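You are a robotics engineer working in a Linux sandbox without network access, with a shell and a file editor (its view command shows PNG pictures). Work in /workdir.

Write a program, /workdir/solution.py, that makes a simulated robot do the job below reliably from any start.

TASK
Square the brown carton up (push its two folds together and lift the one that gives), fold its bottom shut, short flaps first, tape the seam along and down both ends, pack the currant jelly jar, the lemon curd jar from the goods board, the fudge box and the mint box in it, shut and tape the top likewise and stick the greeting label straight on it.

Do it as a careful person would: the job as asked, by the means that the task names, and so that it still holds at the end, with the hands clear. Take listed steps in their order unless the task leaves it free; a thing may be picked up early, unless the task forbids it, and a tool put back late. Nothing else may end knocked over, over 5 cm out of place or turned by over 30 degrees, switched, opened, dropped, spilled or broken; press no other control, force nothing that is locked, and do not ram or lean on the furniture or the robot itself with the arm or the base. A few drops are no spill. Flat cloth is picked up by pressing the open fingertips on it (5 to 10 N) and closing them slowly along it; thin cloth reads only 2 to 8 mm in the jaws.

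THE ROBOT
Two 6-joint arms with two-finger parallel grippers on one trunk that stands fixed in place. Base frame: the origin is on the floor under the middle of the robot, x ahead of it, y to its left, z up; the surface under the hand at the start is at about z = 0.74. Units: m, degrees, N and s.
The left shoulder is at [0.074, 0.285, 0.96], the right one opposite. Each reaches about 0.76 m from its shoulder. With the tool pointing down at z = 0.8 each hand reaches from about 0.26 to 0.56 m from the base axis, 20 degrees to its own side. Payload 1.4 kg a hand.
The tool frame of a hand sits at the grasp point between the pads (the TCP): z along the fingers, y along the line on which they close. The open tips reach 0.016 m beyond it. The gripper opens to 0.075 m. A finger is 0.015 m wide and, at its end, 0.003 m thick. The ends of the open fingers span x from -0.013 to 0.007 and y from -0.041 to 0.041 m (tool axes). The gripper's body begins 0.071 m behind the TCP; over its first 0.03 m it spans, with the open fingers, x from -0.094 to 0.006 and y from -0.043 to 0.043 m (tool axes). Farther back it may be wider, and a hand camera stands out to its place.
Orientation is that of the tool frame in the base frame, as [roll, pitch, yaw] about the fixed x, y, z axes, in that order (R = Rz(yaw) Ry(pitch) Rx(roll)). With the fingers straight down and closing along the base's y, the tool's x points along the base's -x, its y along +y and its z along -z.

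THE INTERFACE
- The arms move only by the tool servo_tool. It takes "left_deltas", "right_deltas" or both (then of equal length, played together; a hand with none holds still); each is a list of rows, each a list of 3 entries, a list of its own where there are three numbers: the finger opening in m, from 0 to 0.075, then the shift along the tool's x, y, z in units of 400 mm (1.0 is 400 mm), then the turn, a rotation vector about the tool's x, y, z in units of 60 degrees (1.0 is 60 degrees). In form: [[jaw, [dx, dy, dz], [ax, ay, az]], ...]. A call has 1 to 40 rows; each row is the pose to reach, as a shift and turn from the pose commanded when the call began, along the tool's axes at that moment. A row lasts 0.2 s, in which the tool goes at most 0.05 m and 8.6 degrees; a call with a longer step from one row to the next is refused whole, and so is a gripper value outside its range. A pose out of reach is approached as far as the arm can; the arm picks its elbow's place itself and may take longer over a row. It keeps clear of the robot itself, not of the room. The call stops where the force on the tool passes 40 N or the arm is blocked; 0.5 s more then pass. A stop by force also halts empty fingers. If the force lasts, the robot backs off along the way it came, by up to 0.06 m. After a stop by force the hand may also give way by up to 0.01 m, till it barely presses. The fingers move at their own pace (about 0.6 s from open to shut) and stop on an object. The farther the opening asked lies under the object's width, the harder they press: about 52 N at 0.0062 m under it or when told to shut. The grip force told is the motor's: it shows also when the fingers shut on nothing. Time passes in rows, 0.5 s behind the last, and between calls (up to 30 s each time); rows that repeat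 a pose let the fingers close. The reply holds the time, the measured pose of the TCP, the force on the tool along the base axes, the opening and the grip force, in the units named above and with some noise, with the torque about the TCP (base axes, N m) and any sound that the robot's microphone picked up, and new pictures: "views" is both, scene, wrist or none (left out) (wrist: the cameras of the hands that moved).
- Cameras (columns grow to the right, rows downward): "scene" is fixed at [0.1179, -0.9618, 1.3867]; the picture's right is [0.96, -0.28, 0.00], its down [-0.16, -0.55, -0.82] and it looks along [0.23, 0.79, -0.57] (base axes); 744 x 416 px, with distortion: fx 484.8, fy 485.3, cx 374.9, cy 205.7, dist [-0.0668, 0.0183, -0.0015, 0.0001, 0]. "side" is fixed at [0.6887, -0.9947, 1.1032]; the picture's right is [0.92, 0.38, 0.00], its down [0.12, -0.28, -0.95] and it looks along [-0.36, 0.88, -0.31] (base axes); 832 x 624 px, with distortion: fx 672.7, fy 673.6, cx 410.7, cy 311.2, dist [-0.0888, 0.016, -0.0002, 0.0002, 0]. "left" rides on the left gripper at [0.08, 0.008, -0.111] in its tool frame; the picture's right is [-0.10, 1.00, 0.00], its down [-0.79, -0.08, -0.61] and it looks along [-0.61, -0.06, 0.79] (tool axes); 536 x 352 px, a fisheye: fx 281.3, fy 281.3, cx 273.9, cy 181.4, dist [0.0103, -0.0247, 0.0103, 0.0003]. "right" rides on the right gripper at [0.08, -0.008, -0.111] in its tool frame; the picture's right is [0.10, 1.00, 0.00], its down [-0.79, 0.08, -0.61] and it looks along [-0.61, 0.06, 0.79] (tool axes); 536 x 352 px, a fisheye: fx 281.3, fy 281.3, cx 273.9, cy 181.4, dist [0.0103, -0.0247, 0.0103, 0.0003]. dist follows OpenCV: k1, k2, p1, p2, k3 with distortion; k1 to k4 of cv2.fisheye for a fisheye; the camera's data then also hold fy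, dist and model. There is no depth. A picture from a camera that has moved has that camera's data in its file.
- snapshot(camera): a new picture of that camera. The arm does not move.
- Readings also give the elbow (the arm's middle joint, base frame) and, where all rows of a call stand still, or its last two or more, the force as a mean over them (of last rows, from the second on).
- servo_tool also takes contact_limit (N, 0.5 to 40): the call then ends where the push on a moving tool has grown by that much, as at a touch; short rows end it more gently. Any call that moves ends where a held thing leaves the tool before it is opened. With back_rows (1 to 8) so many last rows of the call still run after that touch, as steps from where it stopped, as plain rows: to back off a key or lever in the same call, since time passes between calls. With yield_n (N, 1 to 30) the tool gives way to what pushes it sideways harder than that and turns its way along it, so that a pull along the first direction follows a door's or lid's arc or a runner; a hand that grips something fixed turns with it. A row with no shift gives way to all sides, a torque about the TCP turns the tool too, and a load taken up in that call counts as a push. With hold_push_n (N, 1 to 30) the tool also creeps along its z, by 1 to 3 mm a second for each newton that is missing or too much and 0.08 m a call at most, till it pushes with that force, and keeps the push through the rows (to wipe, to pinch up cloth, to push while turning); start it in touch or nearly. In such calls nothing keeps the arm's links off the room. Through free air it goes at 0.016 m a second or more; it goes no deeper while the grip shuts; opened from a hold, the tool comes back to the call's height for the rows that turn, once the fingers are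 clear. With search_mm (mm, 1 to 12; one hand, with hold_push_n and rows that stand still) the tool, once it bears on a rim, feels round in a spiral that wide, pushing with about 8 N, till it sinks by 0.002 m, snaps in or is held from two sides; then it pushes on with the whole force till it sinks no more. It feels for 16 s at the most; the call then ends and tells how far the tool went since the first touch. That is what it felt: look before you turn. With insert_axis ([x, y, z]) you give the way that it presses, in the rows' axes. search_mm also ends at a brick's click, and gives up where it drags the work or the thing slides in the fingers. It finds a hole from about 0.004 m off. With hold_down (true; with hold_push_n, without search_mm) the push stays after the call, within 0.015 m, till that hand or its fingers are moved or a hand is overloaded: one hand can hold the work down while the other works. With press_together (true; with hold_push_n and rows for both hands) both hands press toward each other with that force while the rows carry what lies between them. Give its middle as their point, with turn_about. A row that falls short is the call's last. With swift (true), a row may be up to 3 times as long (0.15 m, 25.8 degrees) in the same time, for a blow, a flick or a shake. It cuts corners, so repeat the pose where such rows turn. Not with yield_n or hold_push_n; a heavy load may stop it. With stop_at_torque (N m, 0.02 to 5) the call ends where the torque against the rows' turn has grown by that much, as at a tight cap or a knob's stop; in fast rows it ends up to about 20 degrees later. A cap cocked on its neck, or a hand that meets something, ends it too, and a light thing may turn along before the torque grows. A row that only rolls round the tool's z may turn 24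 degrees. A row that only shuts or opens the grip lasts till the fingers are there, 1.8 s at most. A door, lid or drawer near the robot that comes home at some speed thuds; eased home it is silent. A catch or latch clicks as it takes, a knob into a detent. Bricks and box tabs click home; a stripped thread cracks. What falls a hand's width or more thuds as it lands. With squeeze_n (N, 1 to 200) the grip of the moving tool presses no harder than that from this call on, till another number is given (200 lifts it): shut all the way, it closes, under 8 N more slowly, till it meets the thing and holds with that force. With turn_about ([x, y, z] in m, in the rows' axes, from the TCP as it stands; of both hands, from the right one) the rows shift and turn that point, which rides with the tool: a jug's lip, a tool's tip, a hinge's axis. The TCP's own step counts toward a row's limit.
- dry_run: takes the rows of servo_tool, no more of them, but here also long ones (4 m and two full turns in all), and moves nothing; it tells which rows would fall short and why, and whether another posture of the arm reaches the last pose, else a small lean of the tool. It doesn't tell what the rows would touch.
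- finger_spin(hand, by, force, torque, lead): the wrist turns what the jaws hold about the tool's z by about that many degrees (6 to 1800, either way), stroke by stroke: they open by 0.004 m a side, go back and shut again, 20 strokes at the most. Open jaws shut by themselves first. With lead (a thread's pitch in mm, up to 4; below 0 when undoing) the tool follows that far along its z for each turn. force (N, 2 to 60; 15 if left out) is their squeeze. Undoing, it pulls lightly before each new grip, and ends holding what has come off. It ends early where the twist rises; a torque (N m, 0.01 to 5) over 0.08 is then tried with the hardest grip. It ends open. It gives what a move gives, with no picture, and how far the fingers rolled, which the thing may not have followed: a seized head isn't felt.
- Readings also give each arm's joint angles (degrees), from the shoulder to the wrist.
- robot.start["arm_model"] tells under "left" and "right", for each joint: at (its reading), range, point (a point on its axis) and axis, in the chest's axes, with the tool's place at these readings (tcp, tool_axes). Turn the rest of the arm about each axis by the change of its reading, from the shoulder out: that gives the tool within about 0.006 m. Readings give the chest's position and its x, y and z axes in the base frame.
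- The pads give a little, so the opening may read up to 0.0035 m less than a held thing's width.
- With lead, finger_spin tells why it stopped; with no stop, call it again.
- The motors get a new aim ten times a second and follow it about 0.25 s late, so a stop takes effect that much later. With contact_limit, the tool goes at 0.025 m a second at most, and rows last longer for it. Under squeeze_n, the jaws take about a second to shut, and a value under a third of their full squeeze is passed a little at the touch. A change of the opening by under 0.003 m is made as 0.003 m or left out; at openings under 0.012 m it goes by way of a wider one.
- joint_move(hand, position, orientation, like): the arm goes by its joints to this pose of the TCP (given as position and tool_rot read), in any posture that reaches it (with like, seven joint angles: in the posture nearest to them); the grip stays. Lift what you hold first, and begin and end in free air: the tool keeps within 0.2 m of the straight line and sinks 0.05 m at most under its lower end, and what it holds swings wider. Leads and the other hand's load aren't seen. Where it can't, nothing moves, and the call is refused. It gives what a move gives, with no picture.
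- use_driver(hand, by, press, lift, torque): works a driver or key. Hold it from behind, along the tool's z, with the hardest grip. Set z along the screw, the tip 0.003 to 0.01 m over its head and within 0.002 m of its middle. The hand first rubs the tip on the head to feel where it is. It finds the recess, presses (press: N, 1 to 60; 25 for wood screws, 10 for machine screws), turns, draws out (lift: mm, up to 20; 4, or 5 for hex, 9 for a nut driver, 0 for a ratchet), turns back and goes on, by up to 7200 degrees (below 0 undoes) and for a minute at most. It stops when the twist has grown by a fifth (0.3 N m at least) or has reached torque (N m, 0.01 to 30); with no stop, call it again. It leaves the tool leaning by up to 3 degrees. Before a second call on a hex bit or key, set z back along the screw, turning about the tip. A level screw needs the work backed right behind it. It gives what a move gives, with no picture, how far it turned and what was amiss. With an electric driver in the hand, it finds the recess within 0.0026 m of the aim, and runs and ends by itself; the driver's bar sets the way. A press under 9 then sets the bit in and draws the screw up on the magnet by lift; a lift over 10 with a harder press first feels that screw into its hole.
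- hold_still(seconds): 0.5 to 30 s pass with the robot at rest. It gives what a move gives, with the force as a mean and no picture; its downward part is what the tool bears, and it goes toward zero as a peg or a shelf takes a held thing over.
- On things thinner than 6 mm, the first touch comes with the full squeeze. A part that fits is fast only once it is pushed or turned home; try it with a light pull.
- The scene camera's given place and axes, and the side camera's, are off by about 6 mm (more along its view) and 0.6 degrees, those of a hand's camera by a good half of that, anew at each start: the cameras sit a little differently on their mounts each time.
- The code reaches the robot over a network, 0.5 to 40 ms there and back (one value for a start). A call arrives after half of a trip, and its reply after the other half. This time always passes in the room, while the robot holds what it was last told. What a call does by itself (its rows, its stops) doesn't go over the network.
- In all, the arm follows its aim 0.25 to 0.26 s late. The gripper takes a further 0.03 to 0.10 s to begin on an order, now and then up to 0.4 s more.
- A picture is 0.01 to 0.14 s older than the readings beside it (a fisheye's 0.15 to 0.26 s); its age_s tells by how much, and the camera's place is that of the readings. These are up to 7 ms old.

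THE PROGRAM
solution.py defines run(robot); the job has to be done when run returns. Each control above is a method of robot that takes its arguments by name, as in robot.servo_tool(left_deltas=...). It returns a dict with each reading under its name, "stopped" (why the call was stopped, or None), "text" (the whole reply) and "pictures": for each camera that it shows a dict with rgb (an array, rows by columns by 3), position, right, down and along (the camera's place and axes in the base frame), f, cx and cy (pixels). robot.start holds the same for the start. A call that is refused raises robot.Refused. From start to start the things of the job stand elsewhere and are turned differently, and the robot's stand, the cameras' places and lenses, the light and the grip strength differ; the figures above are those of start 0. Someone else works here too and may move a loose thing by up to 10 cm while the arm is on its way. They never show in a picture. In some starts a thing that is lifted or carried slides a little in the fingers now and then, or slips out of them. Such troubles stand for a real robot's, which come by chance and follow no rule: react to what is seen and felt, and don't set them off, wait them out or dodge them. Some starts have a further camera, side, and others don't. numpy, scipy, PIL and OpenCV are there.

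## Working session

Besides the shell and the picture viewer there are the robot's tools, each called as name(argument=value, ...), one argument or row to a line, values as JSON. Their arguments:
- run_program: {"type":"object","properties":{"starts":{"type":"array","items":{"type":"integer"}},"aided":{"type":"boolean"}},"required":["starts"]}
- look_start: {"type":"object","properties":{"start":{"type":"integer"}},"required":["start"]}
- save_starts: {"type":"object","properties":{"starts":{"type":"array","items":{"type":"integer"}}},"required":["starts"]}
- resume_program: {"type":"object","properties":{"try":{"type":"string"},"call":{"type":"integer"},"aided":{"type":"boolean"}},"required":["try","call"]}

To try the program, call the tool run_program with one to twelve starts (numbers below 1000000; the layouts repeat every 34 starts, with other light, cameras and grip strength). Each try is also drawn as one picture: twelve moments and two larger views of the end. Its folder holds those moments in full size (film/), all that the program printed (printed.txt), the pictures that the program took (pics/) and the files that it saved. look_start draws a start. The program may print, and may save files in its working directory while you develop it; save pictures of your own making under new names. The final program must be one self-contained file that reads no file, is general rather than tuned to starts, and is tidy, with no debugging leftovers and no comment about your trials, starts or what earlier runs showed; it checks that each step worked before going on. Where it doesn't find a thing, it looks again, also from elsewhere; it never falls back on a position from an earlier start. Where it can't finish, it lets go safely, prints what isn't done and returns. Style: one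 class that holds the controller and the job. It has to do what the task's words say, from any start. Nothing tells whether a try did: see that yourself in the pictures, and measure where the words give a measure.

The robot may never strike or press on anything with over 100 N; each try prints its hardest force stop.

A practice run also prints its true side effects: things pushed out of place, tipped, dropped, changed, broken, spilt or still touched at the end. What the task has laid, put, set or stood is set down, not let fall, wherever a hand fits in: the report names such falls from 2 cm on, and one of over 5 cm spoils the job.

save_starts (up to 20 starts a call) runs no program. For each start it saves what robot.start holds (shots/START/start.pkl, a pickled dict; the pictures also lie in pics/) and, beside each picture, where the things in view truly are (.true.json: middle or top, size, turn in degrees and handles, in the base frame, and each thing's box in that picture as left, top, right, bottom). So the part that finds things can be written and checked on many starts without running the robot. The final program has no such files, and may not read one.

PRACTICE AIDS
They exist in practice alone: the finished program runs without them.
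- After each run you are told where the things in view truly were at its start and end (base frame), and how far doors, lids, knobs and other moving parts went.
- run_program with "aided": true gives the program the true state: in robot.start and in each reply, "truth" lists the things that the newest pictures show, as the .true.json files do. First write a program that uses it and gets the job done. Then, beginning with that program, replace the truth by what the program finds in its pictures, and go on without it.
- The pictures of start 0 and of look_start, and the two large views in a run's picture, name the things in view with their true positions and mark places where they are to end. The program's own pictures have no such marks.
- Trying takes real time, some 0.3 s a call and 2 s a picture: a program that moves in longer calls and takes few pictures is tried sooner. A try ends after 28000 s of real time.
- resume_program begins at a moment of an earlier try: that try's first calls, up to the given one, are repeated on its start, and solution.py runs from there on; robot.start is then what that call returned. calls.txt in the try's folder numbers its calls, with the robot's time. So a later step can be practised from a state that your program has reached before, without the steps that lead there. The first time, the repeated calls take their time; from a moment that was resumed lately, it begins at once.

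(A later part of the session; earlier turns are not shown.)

```bash
cd /workdir; wc -l src/*.py; cat src/00_head.py src/20_move.py
```

```text
   269 src/00_head.py
   230 src/10_kin.py
   194 src/20_move.py
    87 src/30_cam.py
   155 src/40_cal.py
   145 src/50_fit.py
   167 src/55_scene.py
   111 src/60_see.py
   151 src/70_square.py
   141 src/72_carry.py
   148 src/74_fold.py
   293 src/76_tape.py
    85 src/78_turn.py
   114 src/80_pack.py
    71 src/82_label.py
    88 src/90_run.py
     3 src/99_tail.py
  2452 total
"""Erect, tape, pack, seal and label a carton with a two-armed robot.

All planning is done in true base coordinates. The joint readings carry constant offsets, which are
measured from overlapping pictures at the outset and are taken out of every reading and command.
"""
import itertools
import re
from types import SimpleNamespace

import cv2
import numpy as np
from scipy import sparse
from scipy.linalg import block_diag
from scipy.spatial.transform import Rotation

HANDS = ("left", "right")
SIDE = {"left": -1.0, "right": 1.0}
MATE = {"left": "right", "right": "left"}
TABLE = 0.74
EX, EY, UP = np.eye(3)
DOWN = np.diag([-1.0, 1.0, -1.0])

# The arm: link lengths (m), the forearm's crook, the TCP seen from the wrist's centre, joint ranges.
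UPPER_ARM, FOREARM, WRIST, CROOK = 0.264, 0.2522, 0.074, np.radians(13.76)
SHOULDER_OUT, SHOULDER_Z = 0.02, 0.96
WRIST_TO_TCP = np.array([0.044, 0.0, 0.1662])
JOINT_RANGE = np.radians([[-148, 173], [-88, 118], [2, 175], [-88, 88], [2, 178], [-118, 118]])
WORKING_RANGE = np.radians([[-110, 120], [-88, 118], [30, 175], [-88, 88], [12, 168], [-118, 118]])
JOINT_STIFFNESS = np.array([80.0, 80.0, 80.0, 10.0, 10.0, 10.0])
JOINT_FLEX = np.radians([0.0, 0.04, 0.04, 0.45, 0.9, 0.0])
JOINT_PLAY = np.radians([0.13, 0.04, 0.02, 0.02, 0.04, 0.03])
JOINT_LAG = np.radians([0.17, 0.45, 0.43, 0.33, 0.3, 0.3])
GREATEST_LEAD, LEAD_PER_NEWTON = 0.041, 0.004
TIP, FINGERTIPS = 0.015, 14
ARM_DOUBT = np.r_[np.radians([1.5, 0.6, 0.6, 3, 3, 4]), [0.01] * 3, [0.015] * 3, [0.003, 0.003, 0.006], [0.005] * 3]
FIXED_DOUBT = np.array([0.008, 0.008, 0.015] + [0.012] * 3)
VIEW_DOUBT = np.array([0.0007] * 3 + [0.002] * 3)
OPEN = 0.075

REST = {"left": (-25, 5, 100, 55, 90, 0), "right": (-35, 5, 100, 55, 90, 0)}

# Postures (degrees) high over the table whose pictures overlap and tell the joints' offsets apart.
SURVEY = {
    "left": [(46, 22, 110, 69, 131, 6), (32, 29, 80, 73, 113, -91), (31, 22, 94, 48, 81, -92),
             (40, 10, 133, -16, 111, -95), (26, -20, 97, 74, 123, -64), (-33, 22, 116, 76, 45, -11),
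             (21, 31, 87, 71, 85, 96), (37, -22, 110, 66, 57, 71), (13, 5, 138, -10, 71, 94)],
    "right": [(-35, 13, 128, 6, 47, 68), (-11, 33, 94, 68, 46, 89), (-15, 33, 82, 70, 101, 87),
              (-21, 25, 107, 76, 50, -22), (58, -32, 107, 76, 89, 91), (-19, -24, 103, 73, 120, -70),
              (-2, 12, 134, -11, 133, -76), (21, 7, 126, 12, 131, -91), (16, 33, 75, 70, 115, -84)],
}


def unit(v):
    v = np.asarray(v, float)
    return v / np.linalg.norm(v, axis=-1, keepdims=True)


def rotation(vector):
    return Rotation.from_rotvec(np.asarray(vector, float)).as_matrix()


def rotvec(matrix):
    return Rotation.from_matrix(matrix).as_rotvec()


def spin(axis, degrees):
    """Rotation about coordinate axis 0, 1 or 2; degrees may be an array."""
    a = np.radians(degrees)
    out = np.zeros(np.shape(a) + (3, 3))
    i, j = (axis + 1) % 3, (axis + 2) % 3
    out[..., axis, axis] = 1
    out[..., i, i] = out[..., j, j] = np.cos(a)
    out[..., j, i] = np.sin(a)
    out[..., i, j] = -np.sin(a)
    return out


def pose(position=(0, 0, 0), matrix=np.eye(3)):
    position, matrix = np.asarray(position, float), np.asarray(matrix, float)
    out = np.zeros(np.broadcast_shapes(position.shape[:-1], matrix.shape[:-2]) + (4, 4))
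    out[..., :3, :3], out[..., :3, 3], out[..., 3, 3] = matrix, position, 1
    return out


def inverse(frame):
    return np.linalg.inv(frame)


def place(frame, points):
    """Points given in a frame, or in each of several frames, in the parent frame."""
    points = np.asarray(points, float)
    shift = frame[..., :3, 3] if points.ndim == 1 else frame[..., None, :3, 3]
    return points @ np.swapaxes(frame[..., :3, :3], -1, -2) + shift


def shifted(frame, by):
    out = np.array(frame)
    out[..., :3, 3] += by
    return out


def backed(tool, by):
    """Tool poses drawn back along their fingers."""
    return shifted(tool, -by * tool[..., :3, 2])


def blend(a, b, t):
    turn = rotation(rotvec(b[:3, :3] @ a[:3, :3].T) * t)
    return pose(a[:3, 3] + (b[:3, 3] - a[:3, 3]) * t, turn @ a[:3, :3])


def aim(z, x):
    """Tool axes with the fingers along z and the flat side as near to x as that allows."""
    z = unit(z)
    y = unit(np.cross(z, x))
    return np.stack([np.cross(y, z), y, np.broadcast_to(z, y.shape)], -1)


def attitude(yaw=0.0, pitch=0.0, roll=0.0, lean=0.0):
    """Tool axes: fingers down, pitched toward the heading yaw, leaned sideways, rolled about themselves."""
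    return spin(2, yaw) @ spin(1, -np.asarray(pitch)) @ spin(0, lean) @ DOWN @ spin(2, roll)


def tip_at(point, axes):
    """Tool pose that has the fingertips at a point."""
    return pose(np.asarray(point, float) - TIP * axes[..., 2], axes)


def heading(v):
    return np.degrees(np.arctan2(v[1], v[0]))


def wrap(degrees, period=360.0):
    return (degrees + period / 2) % period - period / 2


def options(*values):
    """All combinations of some values, one array for each."""
    return np.array(np.meshgrid(*values, indexing="ij"), float).reshape(len(values), -1)


def lattice(*values):
    return options(*values).T


def block(frame, size, rounding=0.0, seamless=()):
    """A box about a frame, its upright edges rounded; at its seamless ends (1, -1 along z) no edge shows."""
    return SimpleNamespace(frame=frame, half=np.asarray(size, float) / 2, rounding=rounding, seamless=seamless)


def brick(centre, size):
    return block(pose(centre), size)


def disc(centre, diameter, height):
    return block(pose(centre), [diameter, diameter, height], diameter / 2)


STANCES = attitude(*options(np.arange(-180, 180, 15), np.arange(5, 66, 10), np.arange(-180, 180, 30)))

# A colour has a hue where its tones, less those of the table's wood, give over 1 with these weights.
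HUES = {"red": (3.3, 0, 0), "yellow": (0, -2.5, 0), "green": (-2.5, -1.5, 0), "blue": (-0.8, 1.6, 0),
        "white": (0, 1.5, 3)}
JAR = [disc([0, 0, 0.035], 0.0515, 0.0705), disc([0, 0, 0.071], 0.044, 0.002)]
BOX = [brick([0, 0, 0.021], [0.05, 0.07, 0.042]), brick([0, 0, 0.0418], [0.042, 0.034, 0.0006])]
BOARD = 0.008
ROLLER, ROLLER_RADIUS = np.array([0.1055, -0.06, 0.029]), 0.013
GUN_BALLS = np.array([(0.028 * np.cos(a), 0.028 * np.sin(a), 0.029, 0.03) for a in np.radians(np.arange(0, 360, 60))]
                     + [(0.065, -0.035, 0.029, 0.03), (0.1055, -0.06, 0.042, 0.015), (0.1055, -0.06, 0.016, 0.015)]
                     + [(x, -0.025, 0.029, 0.02) for x in (-0.12, -0.15, -0.175)])

# Each thing's parts about the middle of its foot, points of a telling hue, and the turn that leaves it alike.
SHAPES = {
    "tape gun": ([disc([0, 0, 0.029], 0.108, 0.048), disc([0, 0, 0.029], 0.074, 0.051),
                  disc(ROLLER, 0.026, 0.052), brick([-0.124, -0.025, 0.029], [0.127, 0.021, 0.031])],
                 [("red", (0.022, 0, 0.055)), ("red", (-0.022, 0, 0.055)), ("red", (-0.125, -0.025, 0.04))], 360),
    "label": ([brick([0, 0, 0.0745], [0.114, 0.076, 0.001])],
              [("red", (0.047, 0.031, 0.075)), ("white", (0.028, 0, 0.075)), ("white", (-0.032, 0, 0.075))], 180),
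    "fudge box": (BOX, [("green", (0, 0.026, 0.04)), ("green", (0, -0.026, 0.04))], 180),
    "mint box": (BOX, [("blue", (0, 0.026, 0.04)), ("blue", (0, -0.026, 0.04))], 180),
    "currant jelly jar": (JAR, [("red", (0, 0, 0.02))], 0),
    "lemon curd jar": (JAR, [("yellow", (0, 0, 0.025))], 0),
    "goods board": ([brick([0, 0, BOARD / 2], [0.18, 0.18, BOARD])], [], 90),
}
GOODS = ("currant jelly jar", "lemon curd jar", "fudge box", "mint box")

# A jar's own frame when it lies with its lid toward y, and the other shapes that the goods may show after a fall.
LYING = pose([0, -0.036, 0.026], spin(0, -90))
LYING_JAR = [block(LYING @ pose([0, 0, 0.038]), [0.0515, 0.001, 0.068], seamless=(1, -1)),
             block(LYING @ pose([0, 0, 0.015], DOWN), [0.048, 0.048, 0.028], 0.024),
             block(LYING @ pose([0, 0, 0.065], DOWN), [0.0515, 0.0515, 0.012], 0.0257),
             block(LYING @ pose([0, 0, 0.065]), [0.0515, 0.0515, 0.012], 0.0257)]
LYING_PLAN = [brick([0, 0, 0.03], [0.0515, 0.072, 0.001])]
TIPPED = {name: [(LYING_JAR, [(hue, (0, -0.026, 0.04))], 180)] for name, hue in zip(GOODS[:2], ("red", "yellow"))}
TIPPED.update({name: [([brick([0, 0, z / 2], [x, y, z])], [(hue, (k * x, k * y, z)) for k in (0.4, -0.4)], 180)
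                      for x, y, z in ((0.05, 0.042, 0.07), (0.042, 0.07, 0.05))]
               for name, hue in zip(GOODS[2:], ("green", "blue"))})

# The hand just fits into the carton, upright and with its camera outside. For each of the goods: the hand's place in
# the carton's frame, its camera's heading, its lean, and how far off the middle it holds the thing.
SLOTS = dict(zip(GOODS, [(-0.071, 0.001, 177, 0, 0), (-0.01, 0.041, 107, 0, 0),
                         (0.076, -0.027, 0, -17, 0.015), (0.068, 0.023, 0, 14, 0.006)]))

# The carton's frame: x along the seam toward the right wall, y toward the front wall, z toward the top.
LENGTH, WIDTH, CARD, FLAP = 0.21, 0.15, 0.0035, 0.076
HINGE = {"left": 0.047, "right": 0.047, "front": 0.0515, "back": 0.0515}
OPPOSITE = {"left": "right", "right": "left", "front": "back", "back": "front"}
ENDS = {"bottom": -1, "top": 1}

# The walls' shear from square (degrees), and how far an open and a shut end lie from the carton's middle.
FLAT, SPRUNG, RELAXED = 88.0, 15.0, 7.0
RIM, SHUT = 0.127, 0.0528

# A short flap is bent gripped up to this angle, and a bent flap is held for so many seconds.
GRIPPED, SETTING_TIME = 55, 15

# How well a shape's edges must fit a picture's.
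LIKELY, SURE = 0.33, 0.45

# Taping: the left hand's forces, the roller's places along the seam, the gun's leans, and the depths down each end.
HOLDING, STEADYING = 8.5, 12.0
SEAM_END, END_WALL, FIRST_LEAN, LAST_LEAN = 0.097, LENGTH / 2 + CARD + ROLLER_RADIUS, 15, 50
TAIL = (-0.012, -0.031, -0.048)

# Where, with either end up, and at what heading of the seam both arms reach the carton best and keep apart.
WORK_PLACE, WORK_HEADING = {"bottom": (0.43, -0.145), "top": (0.445, -0.195)}, {"bottom": 138, "top": 131}


class CartonPacker:
    """The controller and the job."""

    def __init__(self, robot):
        self.robot = robot
        self.reply = robot.start
        self.base = {h: np.array([0.06, -0.3 * SIDE[h], 0.0]) for h in HANDS}
        self.offset = {h: np.zeros(6) for h in HANDS}
        self.stand = {h: np.eye(4) for h in HANDS}
        self.load = {h: None for h in HANDS}
        self.sense = {h: np.zeros(6) for h in HANDS}
        self.push = {h: np.zeros(3) for h in HANDS}
        self.bearing = {h: TIP * UP for h in HANDS}
        self.sent = {h: self.read_pose(h) for h in HANDS}
        self.goal = {h: self.joints(h) for h in HANDS}
        self.trim = {h: np.zeros(6) for h in HANDS}
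        self.jaw = {h: OPEN for h in HANDS}
        self.greatest_lead = GREATEST_LEAD
        self.sounds = []
        self.mount = {}
        self.fixed = {}
        self.wood = {}
        self.at = {}
        self.shapes = dict(SHAPES)
        self.packed = ()
        self.tacked = ()
        self.strips = ()
        self.taped = ()
        self.fallen = None
        self.gun_home = None
        self.gun_marks = None
        self.shear = FLAT
        self.bends = {key: 0.0 for key in itertools.product(ENDS, HINGE)}
        self.obstacles = {
            "table": block(pose([0.6, 0, TABLE - 0.1]), [0.9, 2.0, 0.2]),
            "plate": block(pose([0.04, 0, 0.851]), [0.264, 1.0, 0.076]),
            "left shoulder": block(pose(self.base["left"] + 0.92 * UP), [0.15, 0.15, 0.16], 0.075),
            "right shoulder": block(pose(self.base["right"] + 0.92 * UP), [0.15, 0.15, 0.16], 0.075),
            "mast": block(pose([0.0, 0, 1.3]), [0.07, 0.07, 0.9], 0.035),
        }

    # ------------------------------------------------------------------ motion

    def strain(self, hand, q):
        """How far the command has to lead a hand to make its forces; over 1, the arm might be taken for blocked."""
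        shift = np.linalg.norm(self.jacobian(hand, q)[:3] @ (self.burden(hand, q) / JOINT_STIFFNESS))
        force = np.linalg.norm(sum(force for force, _ in self.forces(hand)))
        return (shift - LEAD_PER_NEWTON * force) / self.greatest_lead

    def command(self, hand, q):
        """The pose to send so that the soft arm comes to rest at the true joint angles q."""
        lead = self.burden(hand, q) / JOINT_STIFFNESS / max(1, self.strain(hand, q))
        q = q - self.offset[hand] - self.give(hand, q) + self.trim[hand] + JOINT_LAG * self.sense[hand] + lead
        q = np.clip(q, JOINT_RANGE[:, 0] + 0.01, JOINT_RANGE[:, 1] - 0.01)
        return inverse(self.stand[hand]) @ self.forward(hand, q)

    def play(self, paths, hold=0, push=None, **options):
        """Run joint paths of equal length, a row for each entry; False if the robot stopped short.

        push gives for each hand the force (N) that it is to exert by the end, or a list of forces along the way.
        """
        rows = {}
        for hand, path in paths.items():
            rows[hand], last = [], self.goal[hand]
            forces = np.vstack([self.push[hand], (push or {}).get(hand, self.push[hand])])
            for k, q in enumerate(list(path) + [path[-1]] * hold):
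                at = (len(forces) - 1) * (k + 1) / len(path)
                self.push[hand] = np.array([np.interp(at, np.arange(len(forces)), part) for part in forces.T])
                self.sense[hand] = np.clip(self.sense[hand] + (q - last) / JOINT_LAG, -1, 1)
                rows[hand].append(self.command(hand, q))
                last = q
        if not self.send(rows, **options):
            return False
        for hand, path in paths.items():
            self.goal[hand] = path[-1]
        return True

    def send(self, rows, last_jaw=None, **options):
        """Run rows of commanded poses; with last_jaw the fingers change their opening only at the end."""
        rows = self.thinned(rows)
        count = len(next(iter(rows.values())))
        size = -(-count // -(-count // 40))
        for first in range(0, count, size):
            deltas = {}
            for hand, poses in rows.items():
                local = inverse(self.sent[hand]) @ np.array(poses[first:first + size])
                deltas[hand + "_deltas"] = []
                for k, step in enumerate(local, first):
                    if last_jaw is not None and k >= count - 3:
                        self.jaw[hand] = last_jaw
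                    shift, turn = step[:3, 3] / 0.4, np.degrees(rotvec(step[:3, :3])) / 60
                    deltas[hand + "_deltas"].append([float(self.jaw[hand]), shift.tolist(), turn.tolist()])
            self.reply = self.robot.servo_tool(**deltas, **options)
            for line in re.findall("heard: (.*)", self.reply["text"]):
                self.sounds += re.findall("[a-z]+", line)
            for hand in (h for h in HANDS if self.load[h] is not None):
                if (self.width(hand) < 0.6 * self.load[hand].width - 0.0005
                        or f"({hand} hand): the held thing left" in str(self.reply["stopped"])):
                    self.lose(hand)
            if "blocked" in str(self.reply["stopped"]) and max(self.strain(h, self.goal[h]) for h in rows) > 0.9:
                self.greatest_lead = max(0.9 * self.greatest_lead, 0.7 * GREATEST_LEAD)
            if self.reply["stopped"] or "out of reach" in self.reply["text"]:
                self.resync(HANDS if self.reply["stopped"] else rows)
                return False
            for hand in rows:
                self.sent[hand] = rows[hand][first:first + size][-1]
        return True

    def lose(self, hand):
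        """A thing has slipped out of a hand: it is to be looked for below."""
        load, self.load[hand] = self.load[hand], None
        frame = self.tool(hand) @ load.frame
        self.resync(HANDS)
        self.fallen = load.name, hand
        self.note(load.name, self.resting(frame) if load.name == "carton" else self.grounded(load.name, frame))
        raise RuntimeError(f"the {load.name} has slipped out of the {hand} hand")

    def thinned(self, rows):
        """The same rows with more put in wherever a step is longer than the robot takes."""
        out = {hand: [] for hand in rows}
        last = {hand: self.sent[hand] for hand in rows}
        for step in zip(*rows.values()):
            step = dict(zip(rows, step))
            count = max(self.row_count(last[hand], step[hand], 0.245, 42) for hand in rows)
            for hand in rows:
                out[hand] += [blend(last[hand], step[hand], (i + 1) / count) for i in range(count)]
            last = step
        return out

    @staticmethod
    def row_count(a, b, speed, turn_speed):
        shift = np.linalg.norm(b[:3, 3] - a[:3, 3]) / speed
        turn = np.degrees(np.linalg.norm(rotvec(b[:3, :3] @ a[:3, :3].T))) / turn_speed
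        return max(1, int(np.ceil(max(shift, turn) / 0.2 - 1e-6)))

    def resync(self, hands):
        """After a stop the robot's aim is unknown: set it anew where the arms have come to rest."""
        for hand in hands:
            self.push[hand], self.trim[hand], self.sense[hand] = np.zeros(3), np.zeros(6), np.zeros(6)
            self.goal[hand] = self.joints(hand)
            anew = self.sent[hand] = self.command(hand, self.goal[hand])
            angles = Rotation.from_matrix(anew[:3, :3]).as_euler("xyz", degrees=True).tolist()
            try:
                self.reply = self.robot.joint_move(hand=hand, position=anew[:3, 3].tolist(), orientation=angles,
                                                   like=list(self.reply[hand + "_joint angles"]))
            except self.robot.Refused:
                self.sent[hand] = self.read_pose(hand)

    def line(self, left=None, right=None, speed=0.1, turn_speed=35, **options):
        """Move through tool poses in straight pieces; given both, the hands keep in step."""
        stops = {h: np.reshape(p, (-1, 4, 4)) for h, p in zip(HANDS, (left, right)) if p is not None}
        paths, last = {h: [] for h in stops}, {h: self.aimed(h) for h in stops}
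        for step in zip(*stops.values()):
            step = dict(zip(stops, step))
            count = max(self.row_count(last[h], step[h], speed, turn_speed) for h in stops)
            for h in stops:
                q, margin = self.solve(h, np.array([blend(last[h], step[h], (i + 1) / count) for i in range(count)]))
                if margin.min() < -6:
                    raise RuntimeError(f"a place is out of the {h} arm's reach")
                paths[h] += list(q)
            last = step
        return self.play(paths, **options)

    @staticmethod
    def feasible(plan, what):
        if plan.worth < -0.05:
            raise RuntimeError(f"the arms cannot {what}")
        return plan

    def sweep(self, corners, speed=0.22, **options):
        """Move one or both arms through joint-space corners."""
        paths = {}
        for hand, points in corners.items():
            q = np.vstack([np.linspace(a, b, 30)[1:] for a, b in zip(points, points[1:])])
            q = np.vstack([points[0], q])
            tools = self.forward(hand, q)
            shift = np.linalg.norm(np.diff(tools[:, :3, 3], axis=0), axis=1) / speed
            turn = np.linalg.norm(rotvec(tools[1:, :3, :3] @ np.swapaxes(tools[:-1, :3, :3], 1, 2)), axis=1) / 0.68
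            paths[hand] = (q, np.r_[0, np.cumsum(np.maximum(shift, turn) + 1e-9)])
        count = int(max(clock[-1] for _, clock in paths.values()) / 0.2) + 1
        return self.play({hand: np.array([np.interp(np.linspace(0, clock[-1], count + 1)[1:], clock, q[:, j])
                                          for j in range(6)]).T for hand, (q, clock) in paths.items()}, **options)

    def go(self, hand, tool, jaw=None, speed=0.22, hold=0, **options):
        """Bring a hand to a pose by a way that keeps clear of all obstacles."""
        target, margin = self.solve(hand, tool)
        if margin < -2:
            raise RuntimeError(f"a place is out of the {hand} arm's reach")
        widest = self.jaw[hand] if jaw is None else max(jaw, self.jaw[hand])
        corners = self.route(hand, target, jaw=widest, **options)
        self.trim[hand] = np.zeros(6)
        if not self.sweep({hand: corners}, speed, hold=2 if jaw not in (None, self.jaw[hand]) else hold, last_jaw=jaw):
            raise RuntimeError(f"the {hand} arm was stopped on its way")

    def settle(self, *hands, within=0.002, tries=2):
        """Shake the joints' friction out of free hands until they stand where they were asked to."""
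        for attempt in range(tries):
            off = [h for h in hands if np.linalg.norm(self.miss(h)) > within]
            if not off:
                return
            rows = {}
            for hand in off:
                self.trim[hand] += 0.6 * (self.goal[hand] - self.joints(hand)) * (attempt > 0)
                way = np.where(self.sense[hand] < 0, -1, 1)
                self.sense[hand] = np.zeros(6)
                rows[hand] = [self.command(hand, self.goal[hand] - size * way * JOINT_LAG)
                              for size in (2.3, -2.3, 1.8, -1.5, 1.2, -1.0, 0)]
            self.send(rows)

    def lean(self, rows=4, **push):
        """Let standing hands exert forces."""
        return self.play({hand: [self.goal[hand]] * rows for hand in push}, push=push)

    def miss(self, hand):
        """How far the point that bears on the work stands from where it was asked to."""
        return place(self.tool(hand), self.bearing[hand]) - place(self.aimed(hand), self.bearing[hand])

    def grip(self, hand, jaw, rows=4, **options):
        self.jaw[hand] = jaw
        self.play({hand: [self.goal[hand]]}, hold=rows - 1, **options)
        return self.width(hand)

    def rest(self, *hands):
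        """Take hands out of the way, high on their own sides."""
        for hand in hands:
            self.go(hand, self.forward(hand, np.radians(REST[hand])))

    def make_way(self, hand, tools):
        """Send the other arm to rest if it stands near poses that this one is to take."""
        if self.apart(hand, *self.arm_balls(hand, self.solve(hand, tools)[0])).min() < 0.06:
            self.rest(MATE[hand])

    def point(self, hand, local=TIP * UP):
        """Where a point of the tool is now."""
        return place(self.tool(hand), local)
```

```bash
cd /workdir; cat src/72_carry.py src/74_fold.py
```

```text
    # ------------------------------------------------------------------ carrying the empty carton

    def work_places(self, end, taping=False):
        """Frames of the standing carton, that end up, at which both arms can work on it, and what each costs."""
        xy = WORK_PLACE[end] + lattice(np.arange(-0.06, 0.061, 0.01), np.arange(-0.2, 0.13, 0.01))
        x, y = (xy - WORK_PLACE[end]).T
        yaws = WORK_HEADING[end] + 105 * y
        spots = pose(np.insert(xy, 2, TABLE + 0.02, 1), spin(2, yaws))
        needed = np.vstack([lattice([-0.15, 0.15], np.linspace(-0.09, 0.09, 7), [0.02]),
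                            lattice(np.linspace(-0.11, 0.11, 7), [-0.15, 0.1], [-0.015])])
        room = self.room(place(spots, needed), ("carton", "tape gun") + self.packed)
        cramped = np.minimum(x, 0) * (end == "top")
        awkward = np.hypot(2 * x - 0.6 * np.minimum(y, 0) * (end == "bottom"), y - cramped)
        best = np.argmin(awkward + 8 * (np.maximum(0.02 - room, 0) + np.maximum(self.edge + 0.115 - xy[:, 0], 0)))
        centre = np.r_[xy[best], TABLE + (RIM if end == "bottom" else SHUT)]
        yaw = yaws[best] + 300 * cramped[best] * (not taping)
        return [(pose(centre, spin(2, yaw + turn + half) @ spin(0, 90 - 90 * ENDS[end])), 0.0002 * abs(turn))
                for turn in (0, -10, 10, 25, 45, -30, 65, -55, 90) for half in (0, 180)]

    def flap_grips(self, side, reach=(0.052,), slants=np.arange(-70, 71, 10)):
        """Tool poses, in a flap's frame, that take it by its faces, and the choices that they stand for."""
        half = self.wall(side, 0)[1] / 2 - 0.02
        choice = options(np.linspace(-half, half, 7), reach, slants, [0, 180])
        along, reach, slant, roll = choice
        return tip_at(np.c_[along, 0 * along, reach], spin(1, slant) @ DOWN @ spin(2, roll)), choice

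    def plan_carry(self, frame, targets):
        """How to take the carton by a flap and set it down at the best of some frames with their costs."""
        plates, plans = self.plates(self.shear, self.bends).values(), []
        for side in HINGE:
            grips, (along, _, slant, _) = self.flap_grips(side, [0.05])
            flap, later = (self.flap("bottom", side, self.bends["bottom", side], shear)
                           for shear in (self.shear, min(self.shear, RELAXED)))
            fit = np.minimum(self.fitting(flap @ grips, plates, 0.04), 0.01)
            grips, along, fit = grips[fit > 0.003], along[fit > 0.003], fit[fit > 0.003]
            rim = place(frame @ flap, FLAP * UP)
            swivels = [0] if abs((frame @ flap)[2, 0]) < 0.8 else [0, -12, 12, -24, 24]
            swung = pose(rim, spin(2, swivels)) @ pose(-rim) @ frame
            taken, grips = (swung[:, None] @ flap @ grips).reshape(-1, 4, 4), later @ grips
            steps = np.stack([backed(taken, 0.045), taken, shifted(taken, 0.04 * UP)], 1)
            cramped = np.maximum(0.01 - self.room(place(swung, self.outline(plates, 0.03)[0])), 0)
            cost = ((0.00012 + cramped)[:, None] * np.abs(swivels)[:, None] + 0.05 * np.abs(along)).ravel()
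            for hand in HANDS:
                ends = np.array([[at @ grips, shifted(at @ grips, 0.02 * UP)] for at, _ in targets])
                ease = np.minimum(self.solve(hand, ends)[1].min(1), 10) * 0.001
                prices = np.array([price for _, price in targets])
                goal = np.argmax(ease - prices[:, None] - (ease < 0.003), 0)
                enough = np.minimum(fit, 2 * ease[goal, np.arange(len(grips))])
                total = cost + np.tile(prices[goal], len(swivels))
                best, worth = self.choose(hand, steps, total, np.tile(enough, len(swivels)), jaw=0.05,
                                          ignore=["carton"], other=False)
                swivel, k = swivels[best // len(grips)], best % len(grips)
                plans.append(SimpleNamespace(hand=hand, side=side, tool=taken[best], grip=grips[k], swivel=swivel,
                                             target=targets[goal[k]][0], worth=worth, merit=worth - total[best]))
        return max(plans, key=lambda plan: plan.merit)

    def off_flap(self, hand, tool, end, side):
        """The nearest pose, along the fingers or toward the rim, at which a hand is clear of a flap."""
        flap = self.obstacles[f"carton {end} {side}"]
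        ways = unit(np.outer([0, 1, 2, 3], flap.frame[:3, 2]) - np.outer([3, 2, 1, 0], tool[:3, 2]))
        shifts = (np.arange(0.03, 0.1, 0.008)[:, None, None] * ways).reshape(-1, 3)
        tools = pose(tool[:3, 3] + shifts, tool[:3, :3])
        off = np.minimum(self.fitting(tools, [flap], 0), 0.012)
        best, _ = self.choose(hand, tools[:, None], 0.05 * np.linalg.norm(shifts, axis=1), off, jaw=0.03, other=False)
        return tools[best]

    def take_flap(self, hand, tool, end, side, jaw):
        """Grip a flap by its faces; where the fingers shut on something else, let go and say False."""
        near = self.off_flap(hand, tool, end, side)
        self.go(hand, near, jaw)
        self.settle(hand)
        if self.line(**{hand: tool}, speed=0.05):
            self.settle(hand, within=0.004, tries=1)
            if jaw > 0.04:
                self.grip(hand, 0, squeeze_n=20)
            if 0.0013 < self.grip(hand, 0, squeeze_n=200) < 0.005:
                return True
        self.leave(hand, jaw, near)
        return False

    def grasp(self, hand, tool, width, squeeze, back):
        """Move an open hand on to a pose and shut it; where it does not hold that width, draw back and say False."""
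        jaw = self.jaw[hand]
        if self.line(**{hand: tool}, speed=0.06):
            self.settle(hand, within=0.003, tries=1)
            if np.linalg.norm(self.miss(hand)) < 0.009 and abs(self.grip(hand, 0, squeeze_n=squeeze) - width) < 0.005:
                return True
        self.leave(hand, jaw, backed(tool, back))
        return False

    def leave(self, hand, jaw, clear):
        """Open the fingers and draw them away to a pose."""
        self.load[hand], self.bearing[hand] = None, TIP * UP
        self.grip(hand, jaw, push={hand: 0 * UP})
        self.line(**{hand: clear}, speed=0.08)

    def carry(self, targets):
        """Take the empty carton by a flap and stand it at one of some frames."""
        frame = self.at["carton"]
        plan = self.plan_carry(frame, targets)
        hand, goal, relaxed = plan.hand, plan.target @ plan.grip, min(self.shear, RELAXED)
        self.rest(MATE[hand])
        if not self.take_flap(hand, plan.tool, "bottom", plan.side, 0.06 if plan.swivel else 0.04):
            return self.inspect(frame, slack=14)
        corners = lattice([-0.095, 0, 0.095], [-0.066, 0, 0.066], [-0.115, -0.04, 0.04, 0.115])
        self.take("carton", hand, inverse(plan.grip), 0.1, np.c_[corners, 0 * corners[:, 0] + 0.012])
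        self.line(**{hand: shifted(plan.tool, 0.04 * UP)}, speed=0.05)
        self.go(hand, shifted(goal, 0.02 * UP), speed=0.15)
        self.settle(hand, within=0.004, tries=1)
        self.line(**{hand: goal}, speed=0.03)
        self.shear = relaxed
        self.note("carton", plan.target)
        self.load[hand] = None
        self.leave(hand, 0.035, self.off_flap(hand, goal, "bottom", plan.side))
        self.inspect(plan.target, slack=14)

    def take(self, name, hand, in_hand, mass, balls, centre=(0, 0, 0)):
        """Record that a hand bears a thing: its frame in the tool's, its mass and balls that cover it."""
        self.forget(name)
        balls = np.c_[place(in_hand, balls[:, :3]), balls[:, 3]]
        self.load[hand] = SimpleNamespace(name=name, frame=in_hand, mass=mass, centre=place(in_hand, centre),
                                          balls=balls, width=self.width(hand))

    def bring(self, end, within=0.02, degrees=3.5, taping=False):
        """Stand the carton, that end up, where both arms can work on it, its x axis to the left."""
        for attempt in range(6):
            targets = self.work_places(end, taping)
            frame, best, leeway = self.at["carton"], targets[0][0], 1 + attempt / 4
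            if (frame[2, 2] * ENDS[end] > 0.9 and np.linalg.norm(frame[:2, 3] - best[:2, 3]) < within * leeway
                    and abs(wrap(heading(frame[:3, 0]) - heading(best[:3, 0]), 180)) < degrees * leeway):
                break
            if max(self.bends["bottom", side] for side in HINGE) > 30:
                self.shove(best)
            else:
                self.carry(targets)
        else:
            raise RuntimeError("the carton cannot be stood where it is to be worked on")
        if frame[:3, 0] @ best[:3, 0] < 0:
            self.bends = {(e, OPPOSITE[side]): bend for (e, side), bend in self.bends.items()}
            self.note("carton", frame @ pose(matrix=spin(2, 180)))

    # ------------------------------------------------------------------ folding the flaps

    def other_plates(self, end, side):
        """The carton's parts but for one flap, and the goods in it, as they stand."""
        return [box for name, box in self.obstacles.items()
                if name.startswith(("carton",) + self.packed) and name != f"carton {end} {side}"]

    @staticmethod
    def rolling(choice, angle):
        """Tool poses, in the upright flap's frame: they bend it gripped, then press it on with the outer fingertip."""
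        along, first_slant, roll, last_slant, last_bend = choice
        t, opened = np.clip((angle - GRIPPED) / 30, 0, 1), angle > GRIPPED
        axes = (spin(0, min(angle, GRIPPED) * (1 - t) + last_bend * t) @ spin(1, first_slant * (1 - t) + last_slant * t)
                @ DOWN @ spin(2, roll))
        reach = np.interp(angle, [GRIPPED, 125], [0.056, 0.052])
        spot = np.multiply.outer(along, EX) + spin(0, angle) @ [0, 0.002 * opened, reach]
        return pose(spot, axes) @ pose(np.multiply.outer(opened * (roll / 90 - 1), 0.015 * EY) - TIP * UP)

    def plan_crease(self, end, side, last):
        """Which hand is to crease a short flap, and how."""
        upright = self.at["carton"] @ self.flap(end, side, 0, self.shear)
        choice = options(np.linspace(-0.06, 0.06, 9), np.arange(-60, 61, 10), [0, 180],
                         np.arange(-40, 41, 10), [-20, -5, 10, 25])
        choice = choice[:, np.abs(choice[1] - choice[3]) <= 30]
        first = self.bends[end, side]
        tools = [upright @ self.rolling(choice, max(a, first)) for a in (0, 28, GRIPPED, GRIPPED + 1, 70, 85, last)]
        tools = np.stack([backed(tools[0], 0.035)] + tools + [shifted(tools[-2], 0.025 * UP)], 1)
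        plans = []
        for hand in HANDS:
            margin = self.solve(hand, tools)[1].min(1)
            able = np.flatnonzero(margin >= min(margin.max() - 3, 3))
            fit = self.fitting(tools[able], self.other_plates(end, side), 0.03, 4).min(1)
            cost = 0.00002 * np.abs(choice[1] - choice[3])[able] + 0.02 * np.abs(choice[0, able])
            best, worth = self.choose(hand, tools[able], cost, np.minimum(fit, 0.012), jaw=0.03,
                                      ignore=("carton",) + self.packed, other=False)
            plans.append(SimpleNamespace(hand=hand, choice=choice[:, able[best]], upright=upright, worth=worth))
        return max(plans, key=lambda plan: plan.worth)

    def crease(self, end, side, last):
        """Bend a short flap in past flat and hold it there, so that it stays low when it springs back."""
        plan, first = self.plan_crease(end, side, last), self.bends[end, side]
        hand = plan.hand

        def way(*angles):
            return {hand: [plan.upright @ self.rolling(plan.choice, angle) for angle in angles]}

        tool = way(first)[hand][0]
        self.make_way(hand, np.array(way(first, 55, last)[hand]))
        if first > GRIPPED:
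            self.go(hand, shifted(tool, 0.03 * UP), 0.03)
        elif self.take_flap(hand, tool, end, side, 0.03):
            self.bearing[hand] = place(inverse(tool), plan.upright[:3, 3])
            self.lean(**{hand: -7 * UP})
            self.line(**way(*np.linspace(first, GRIPPED, 5)[1:]), speed=0.05, turn_speed=25)
        else:
            return
        first = max(first, GRIPPED)
        self.jaw[hand], self.bearing[hand] = 0.03, np.array([0, 0.015 * (1 - plan.choice[2] / 90), TIP])
        self.line(**way(first + 2), speed=0.03, hold=2, push={hand: -6 * UP - plan.upright[:3, 1]})
        self.line(**way(*np.linspace(first, last, 8)[1:]), speed=0.04, turn_speed=25, hold=1, push={hand: -6 * UP})
        self.robot.hold_still(seconds=SETTING_TIME)
        back = way(last - 15, 85)[hand]
        self.line(**{hand: back + [shifted(back[1], 0.025 * UP)]}, speed=0.06, push={hand: [0 * UP] * 3})
        self.bearing[hand] = TIP * UP
        self.bends[end, side], self.shear = 0.6 * last, np.clip(self.shear, -4, 4)

    def seam(self, end):
        """A frame on the middle of the shut upper end: x along the seam to the left, z up."""
        frame = self.at["carton"]
        return pose(frame[:3, 3] + SHUT * UP, spin(2, heading(frame[:3, 0])))

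    def plan_long(self, end, side, other):
        """How the left hand is to grip a long flap so that it can bend it nearly flat."""
        frame, first = self.at["carton"], self.bends[end, side]
        grips, (along, reach, _, _) = self.flap_grips(side, [0.045, 0.055], np.arange(-100, 101, 10))
        tools = np.stack([frame @ self.flap(end, side, max(a, first), self.shear) @ grips for a in (0, 25, 50, 78)], 1)
        others = self.other_plates(end, side)
        fit = np.minimum(self.fitting(tools[:, 0], others + [self.obstacles[f"carton {end} {side}"]], 0.035),
                         2 * self.fitting(tools[:, 1:3], others, 0.004).min(1) + 0.004)
        fit = np.minimum(fit, self.fitting(tools[:, 3], [block(frame, [0.217, 0.157, 0.1])], 0.004) + 0.01)
        tools = np.concatenate([backed(tools[:, :1], 0.04), tools], 1)
        best, worth = self.choose("left", tools, 0.05 * (0.055 - reach), np.minimum(fit, 0.012), jaw=0.004,
                                  ignore=("carton",) + self.packed, other=other)
        return SimpleNamespace(grip=grips[best], worth=worth)

    def plan_holding(self, end):
        """Where the right hand's open fingertips hold both short flaps down, clear of the far long flap."""
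        seam = self.seam(end)
        rims = [FLAP * np.sin(np.radians(min(self.bends[end, side], 90))) for side in ("left", "right")]
        across, pitch, turn = options([0.01, 0.02, 0.03], np.arange(5, 31, 5), [-12, 0, 12])
        spots = np.c_[0 * across + (rims[0] - rims[1]) / 2, across, 0 * across - 0.011]
        tools = seam @ tip_at(spots, attitude(turn - 90, pitch))
        tools = np.stack([shifted(tools, 0.05 * UP), tools], 1)
        walls = [box for name, box in self.obstacles.items() if name.endswith(("front", "back"))]
        cost = 0.1 * np.abs(across - 0.02) + 0.0001 * (np.abs(pitch - 20) + 2 * np.abs(turn))
        fit = np.minimum(self.fitting(tools, walls, OPEN).min(1), 0.008)
        best, worth = self.choose("right", tools, cost, fit, jaw=OPEN, ignore=("carton",) + self.packed, other=False)
        return SimpleNamespace(tool=tools[best, 1], worth=worth)

    def fold_long(self, end, side, holding):
        """Bend a long flap over the short ones and hold it there; the right hand may keep those down at first."""
        frame, first = self.at["carton"], self.bends[end, side]
        if holding:
            hold = self.plan_holding(end).tool
            self.make_way("right", hold)
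            self.go("right", shifted(hold, 0.05 * UP), OPEN)
            self.settle("right")
            centred = shifted(hold, (self.seam(end) - hold)[:3, 3] @ frame[:3, 0] * frame[:3, 0])
            self.line(right=centred, speed=0.04, push={"right": -2.5 * UP})
        else:
            self.rest("right")
        grip = self.plan_long(end, side, True).grip

        def way(*angles):
            return [frame @ self.flap(end, side, angle, self.shear) @ grip for angle in angles]

        taken = self.take_flap("left", way(first)[0], end, side, 0.03)
        if taken:
            self.bearing["left"] = place(inverse(grip), np.clip(grip[0, 3], -0.06, 0.06) * EX)
            self.lean(left=-4 * UP)
            self.line(left=way(*np.linspace(first, max(first, 45), 6)[1:]), speed=0.05, turn_speed=25)
        if holding:
            self.line(right=shifted(backed(self.aimed("right"), 0.1), 0.01 * UP), push={"right": 0 * UP})
        if taken:
            self.line(left=way(55, 65, 78), speed=0.05, turn_speed=25)
            self.robot.hold_still(seconds=SETTING_TIME)
            self.line(left=way(65, 47), speed=0.05, push={"left": 0 * UP})
            self.bends.update({(end, side): 44.0, (end, "left"): 84.0, (end, "right"): 84.0})
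            self.note("carton", frame)
            self.leave("left", 0.025, self.off_flap("left", way(47)[0], end, side))

    def fold(self, end):
        """Fold one end's flaps in, the short ones first, each till it stays far enough down."""
        far, near = ("front", "back") if end == "bottom" else ("back", "front")
        over_jars = 105 if end == "top" else 122
        for side, last in (("left", over_jars), ("right", 122), (far, 78), (near, 78)):
            for attempt in range(5):
                if self.bends[end, side] > 0.6 * last - (13 if last == 78 else 9):
                    break
                if attempt == 4:
                    raise RuntimeError(f"a {end} flap does not stay down")
                self.bring(end, 0.04, 14)
                if last == 78:
                    self.fold_long(end, side, side == far)
                else:
                    self.crease(end, side, last)
                self.inspect(self.at["carton"], 8 if last > 78 else 0, [(end, side)])
```

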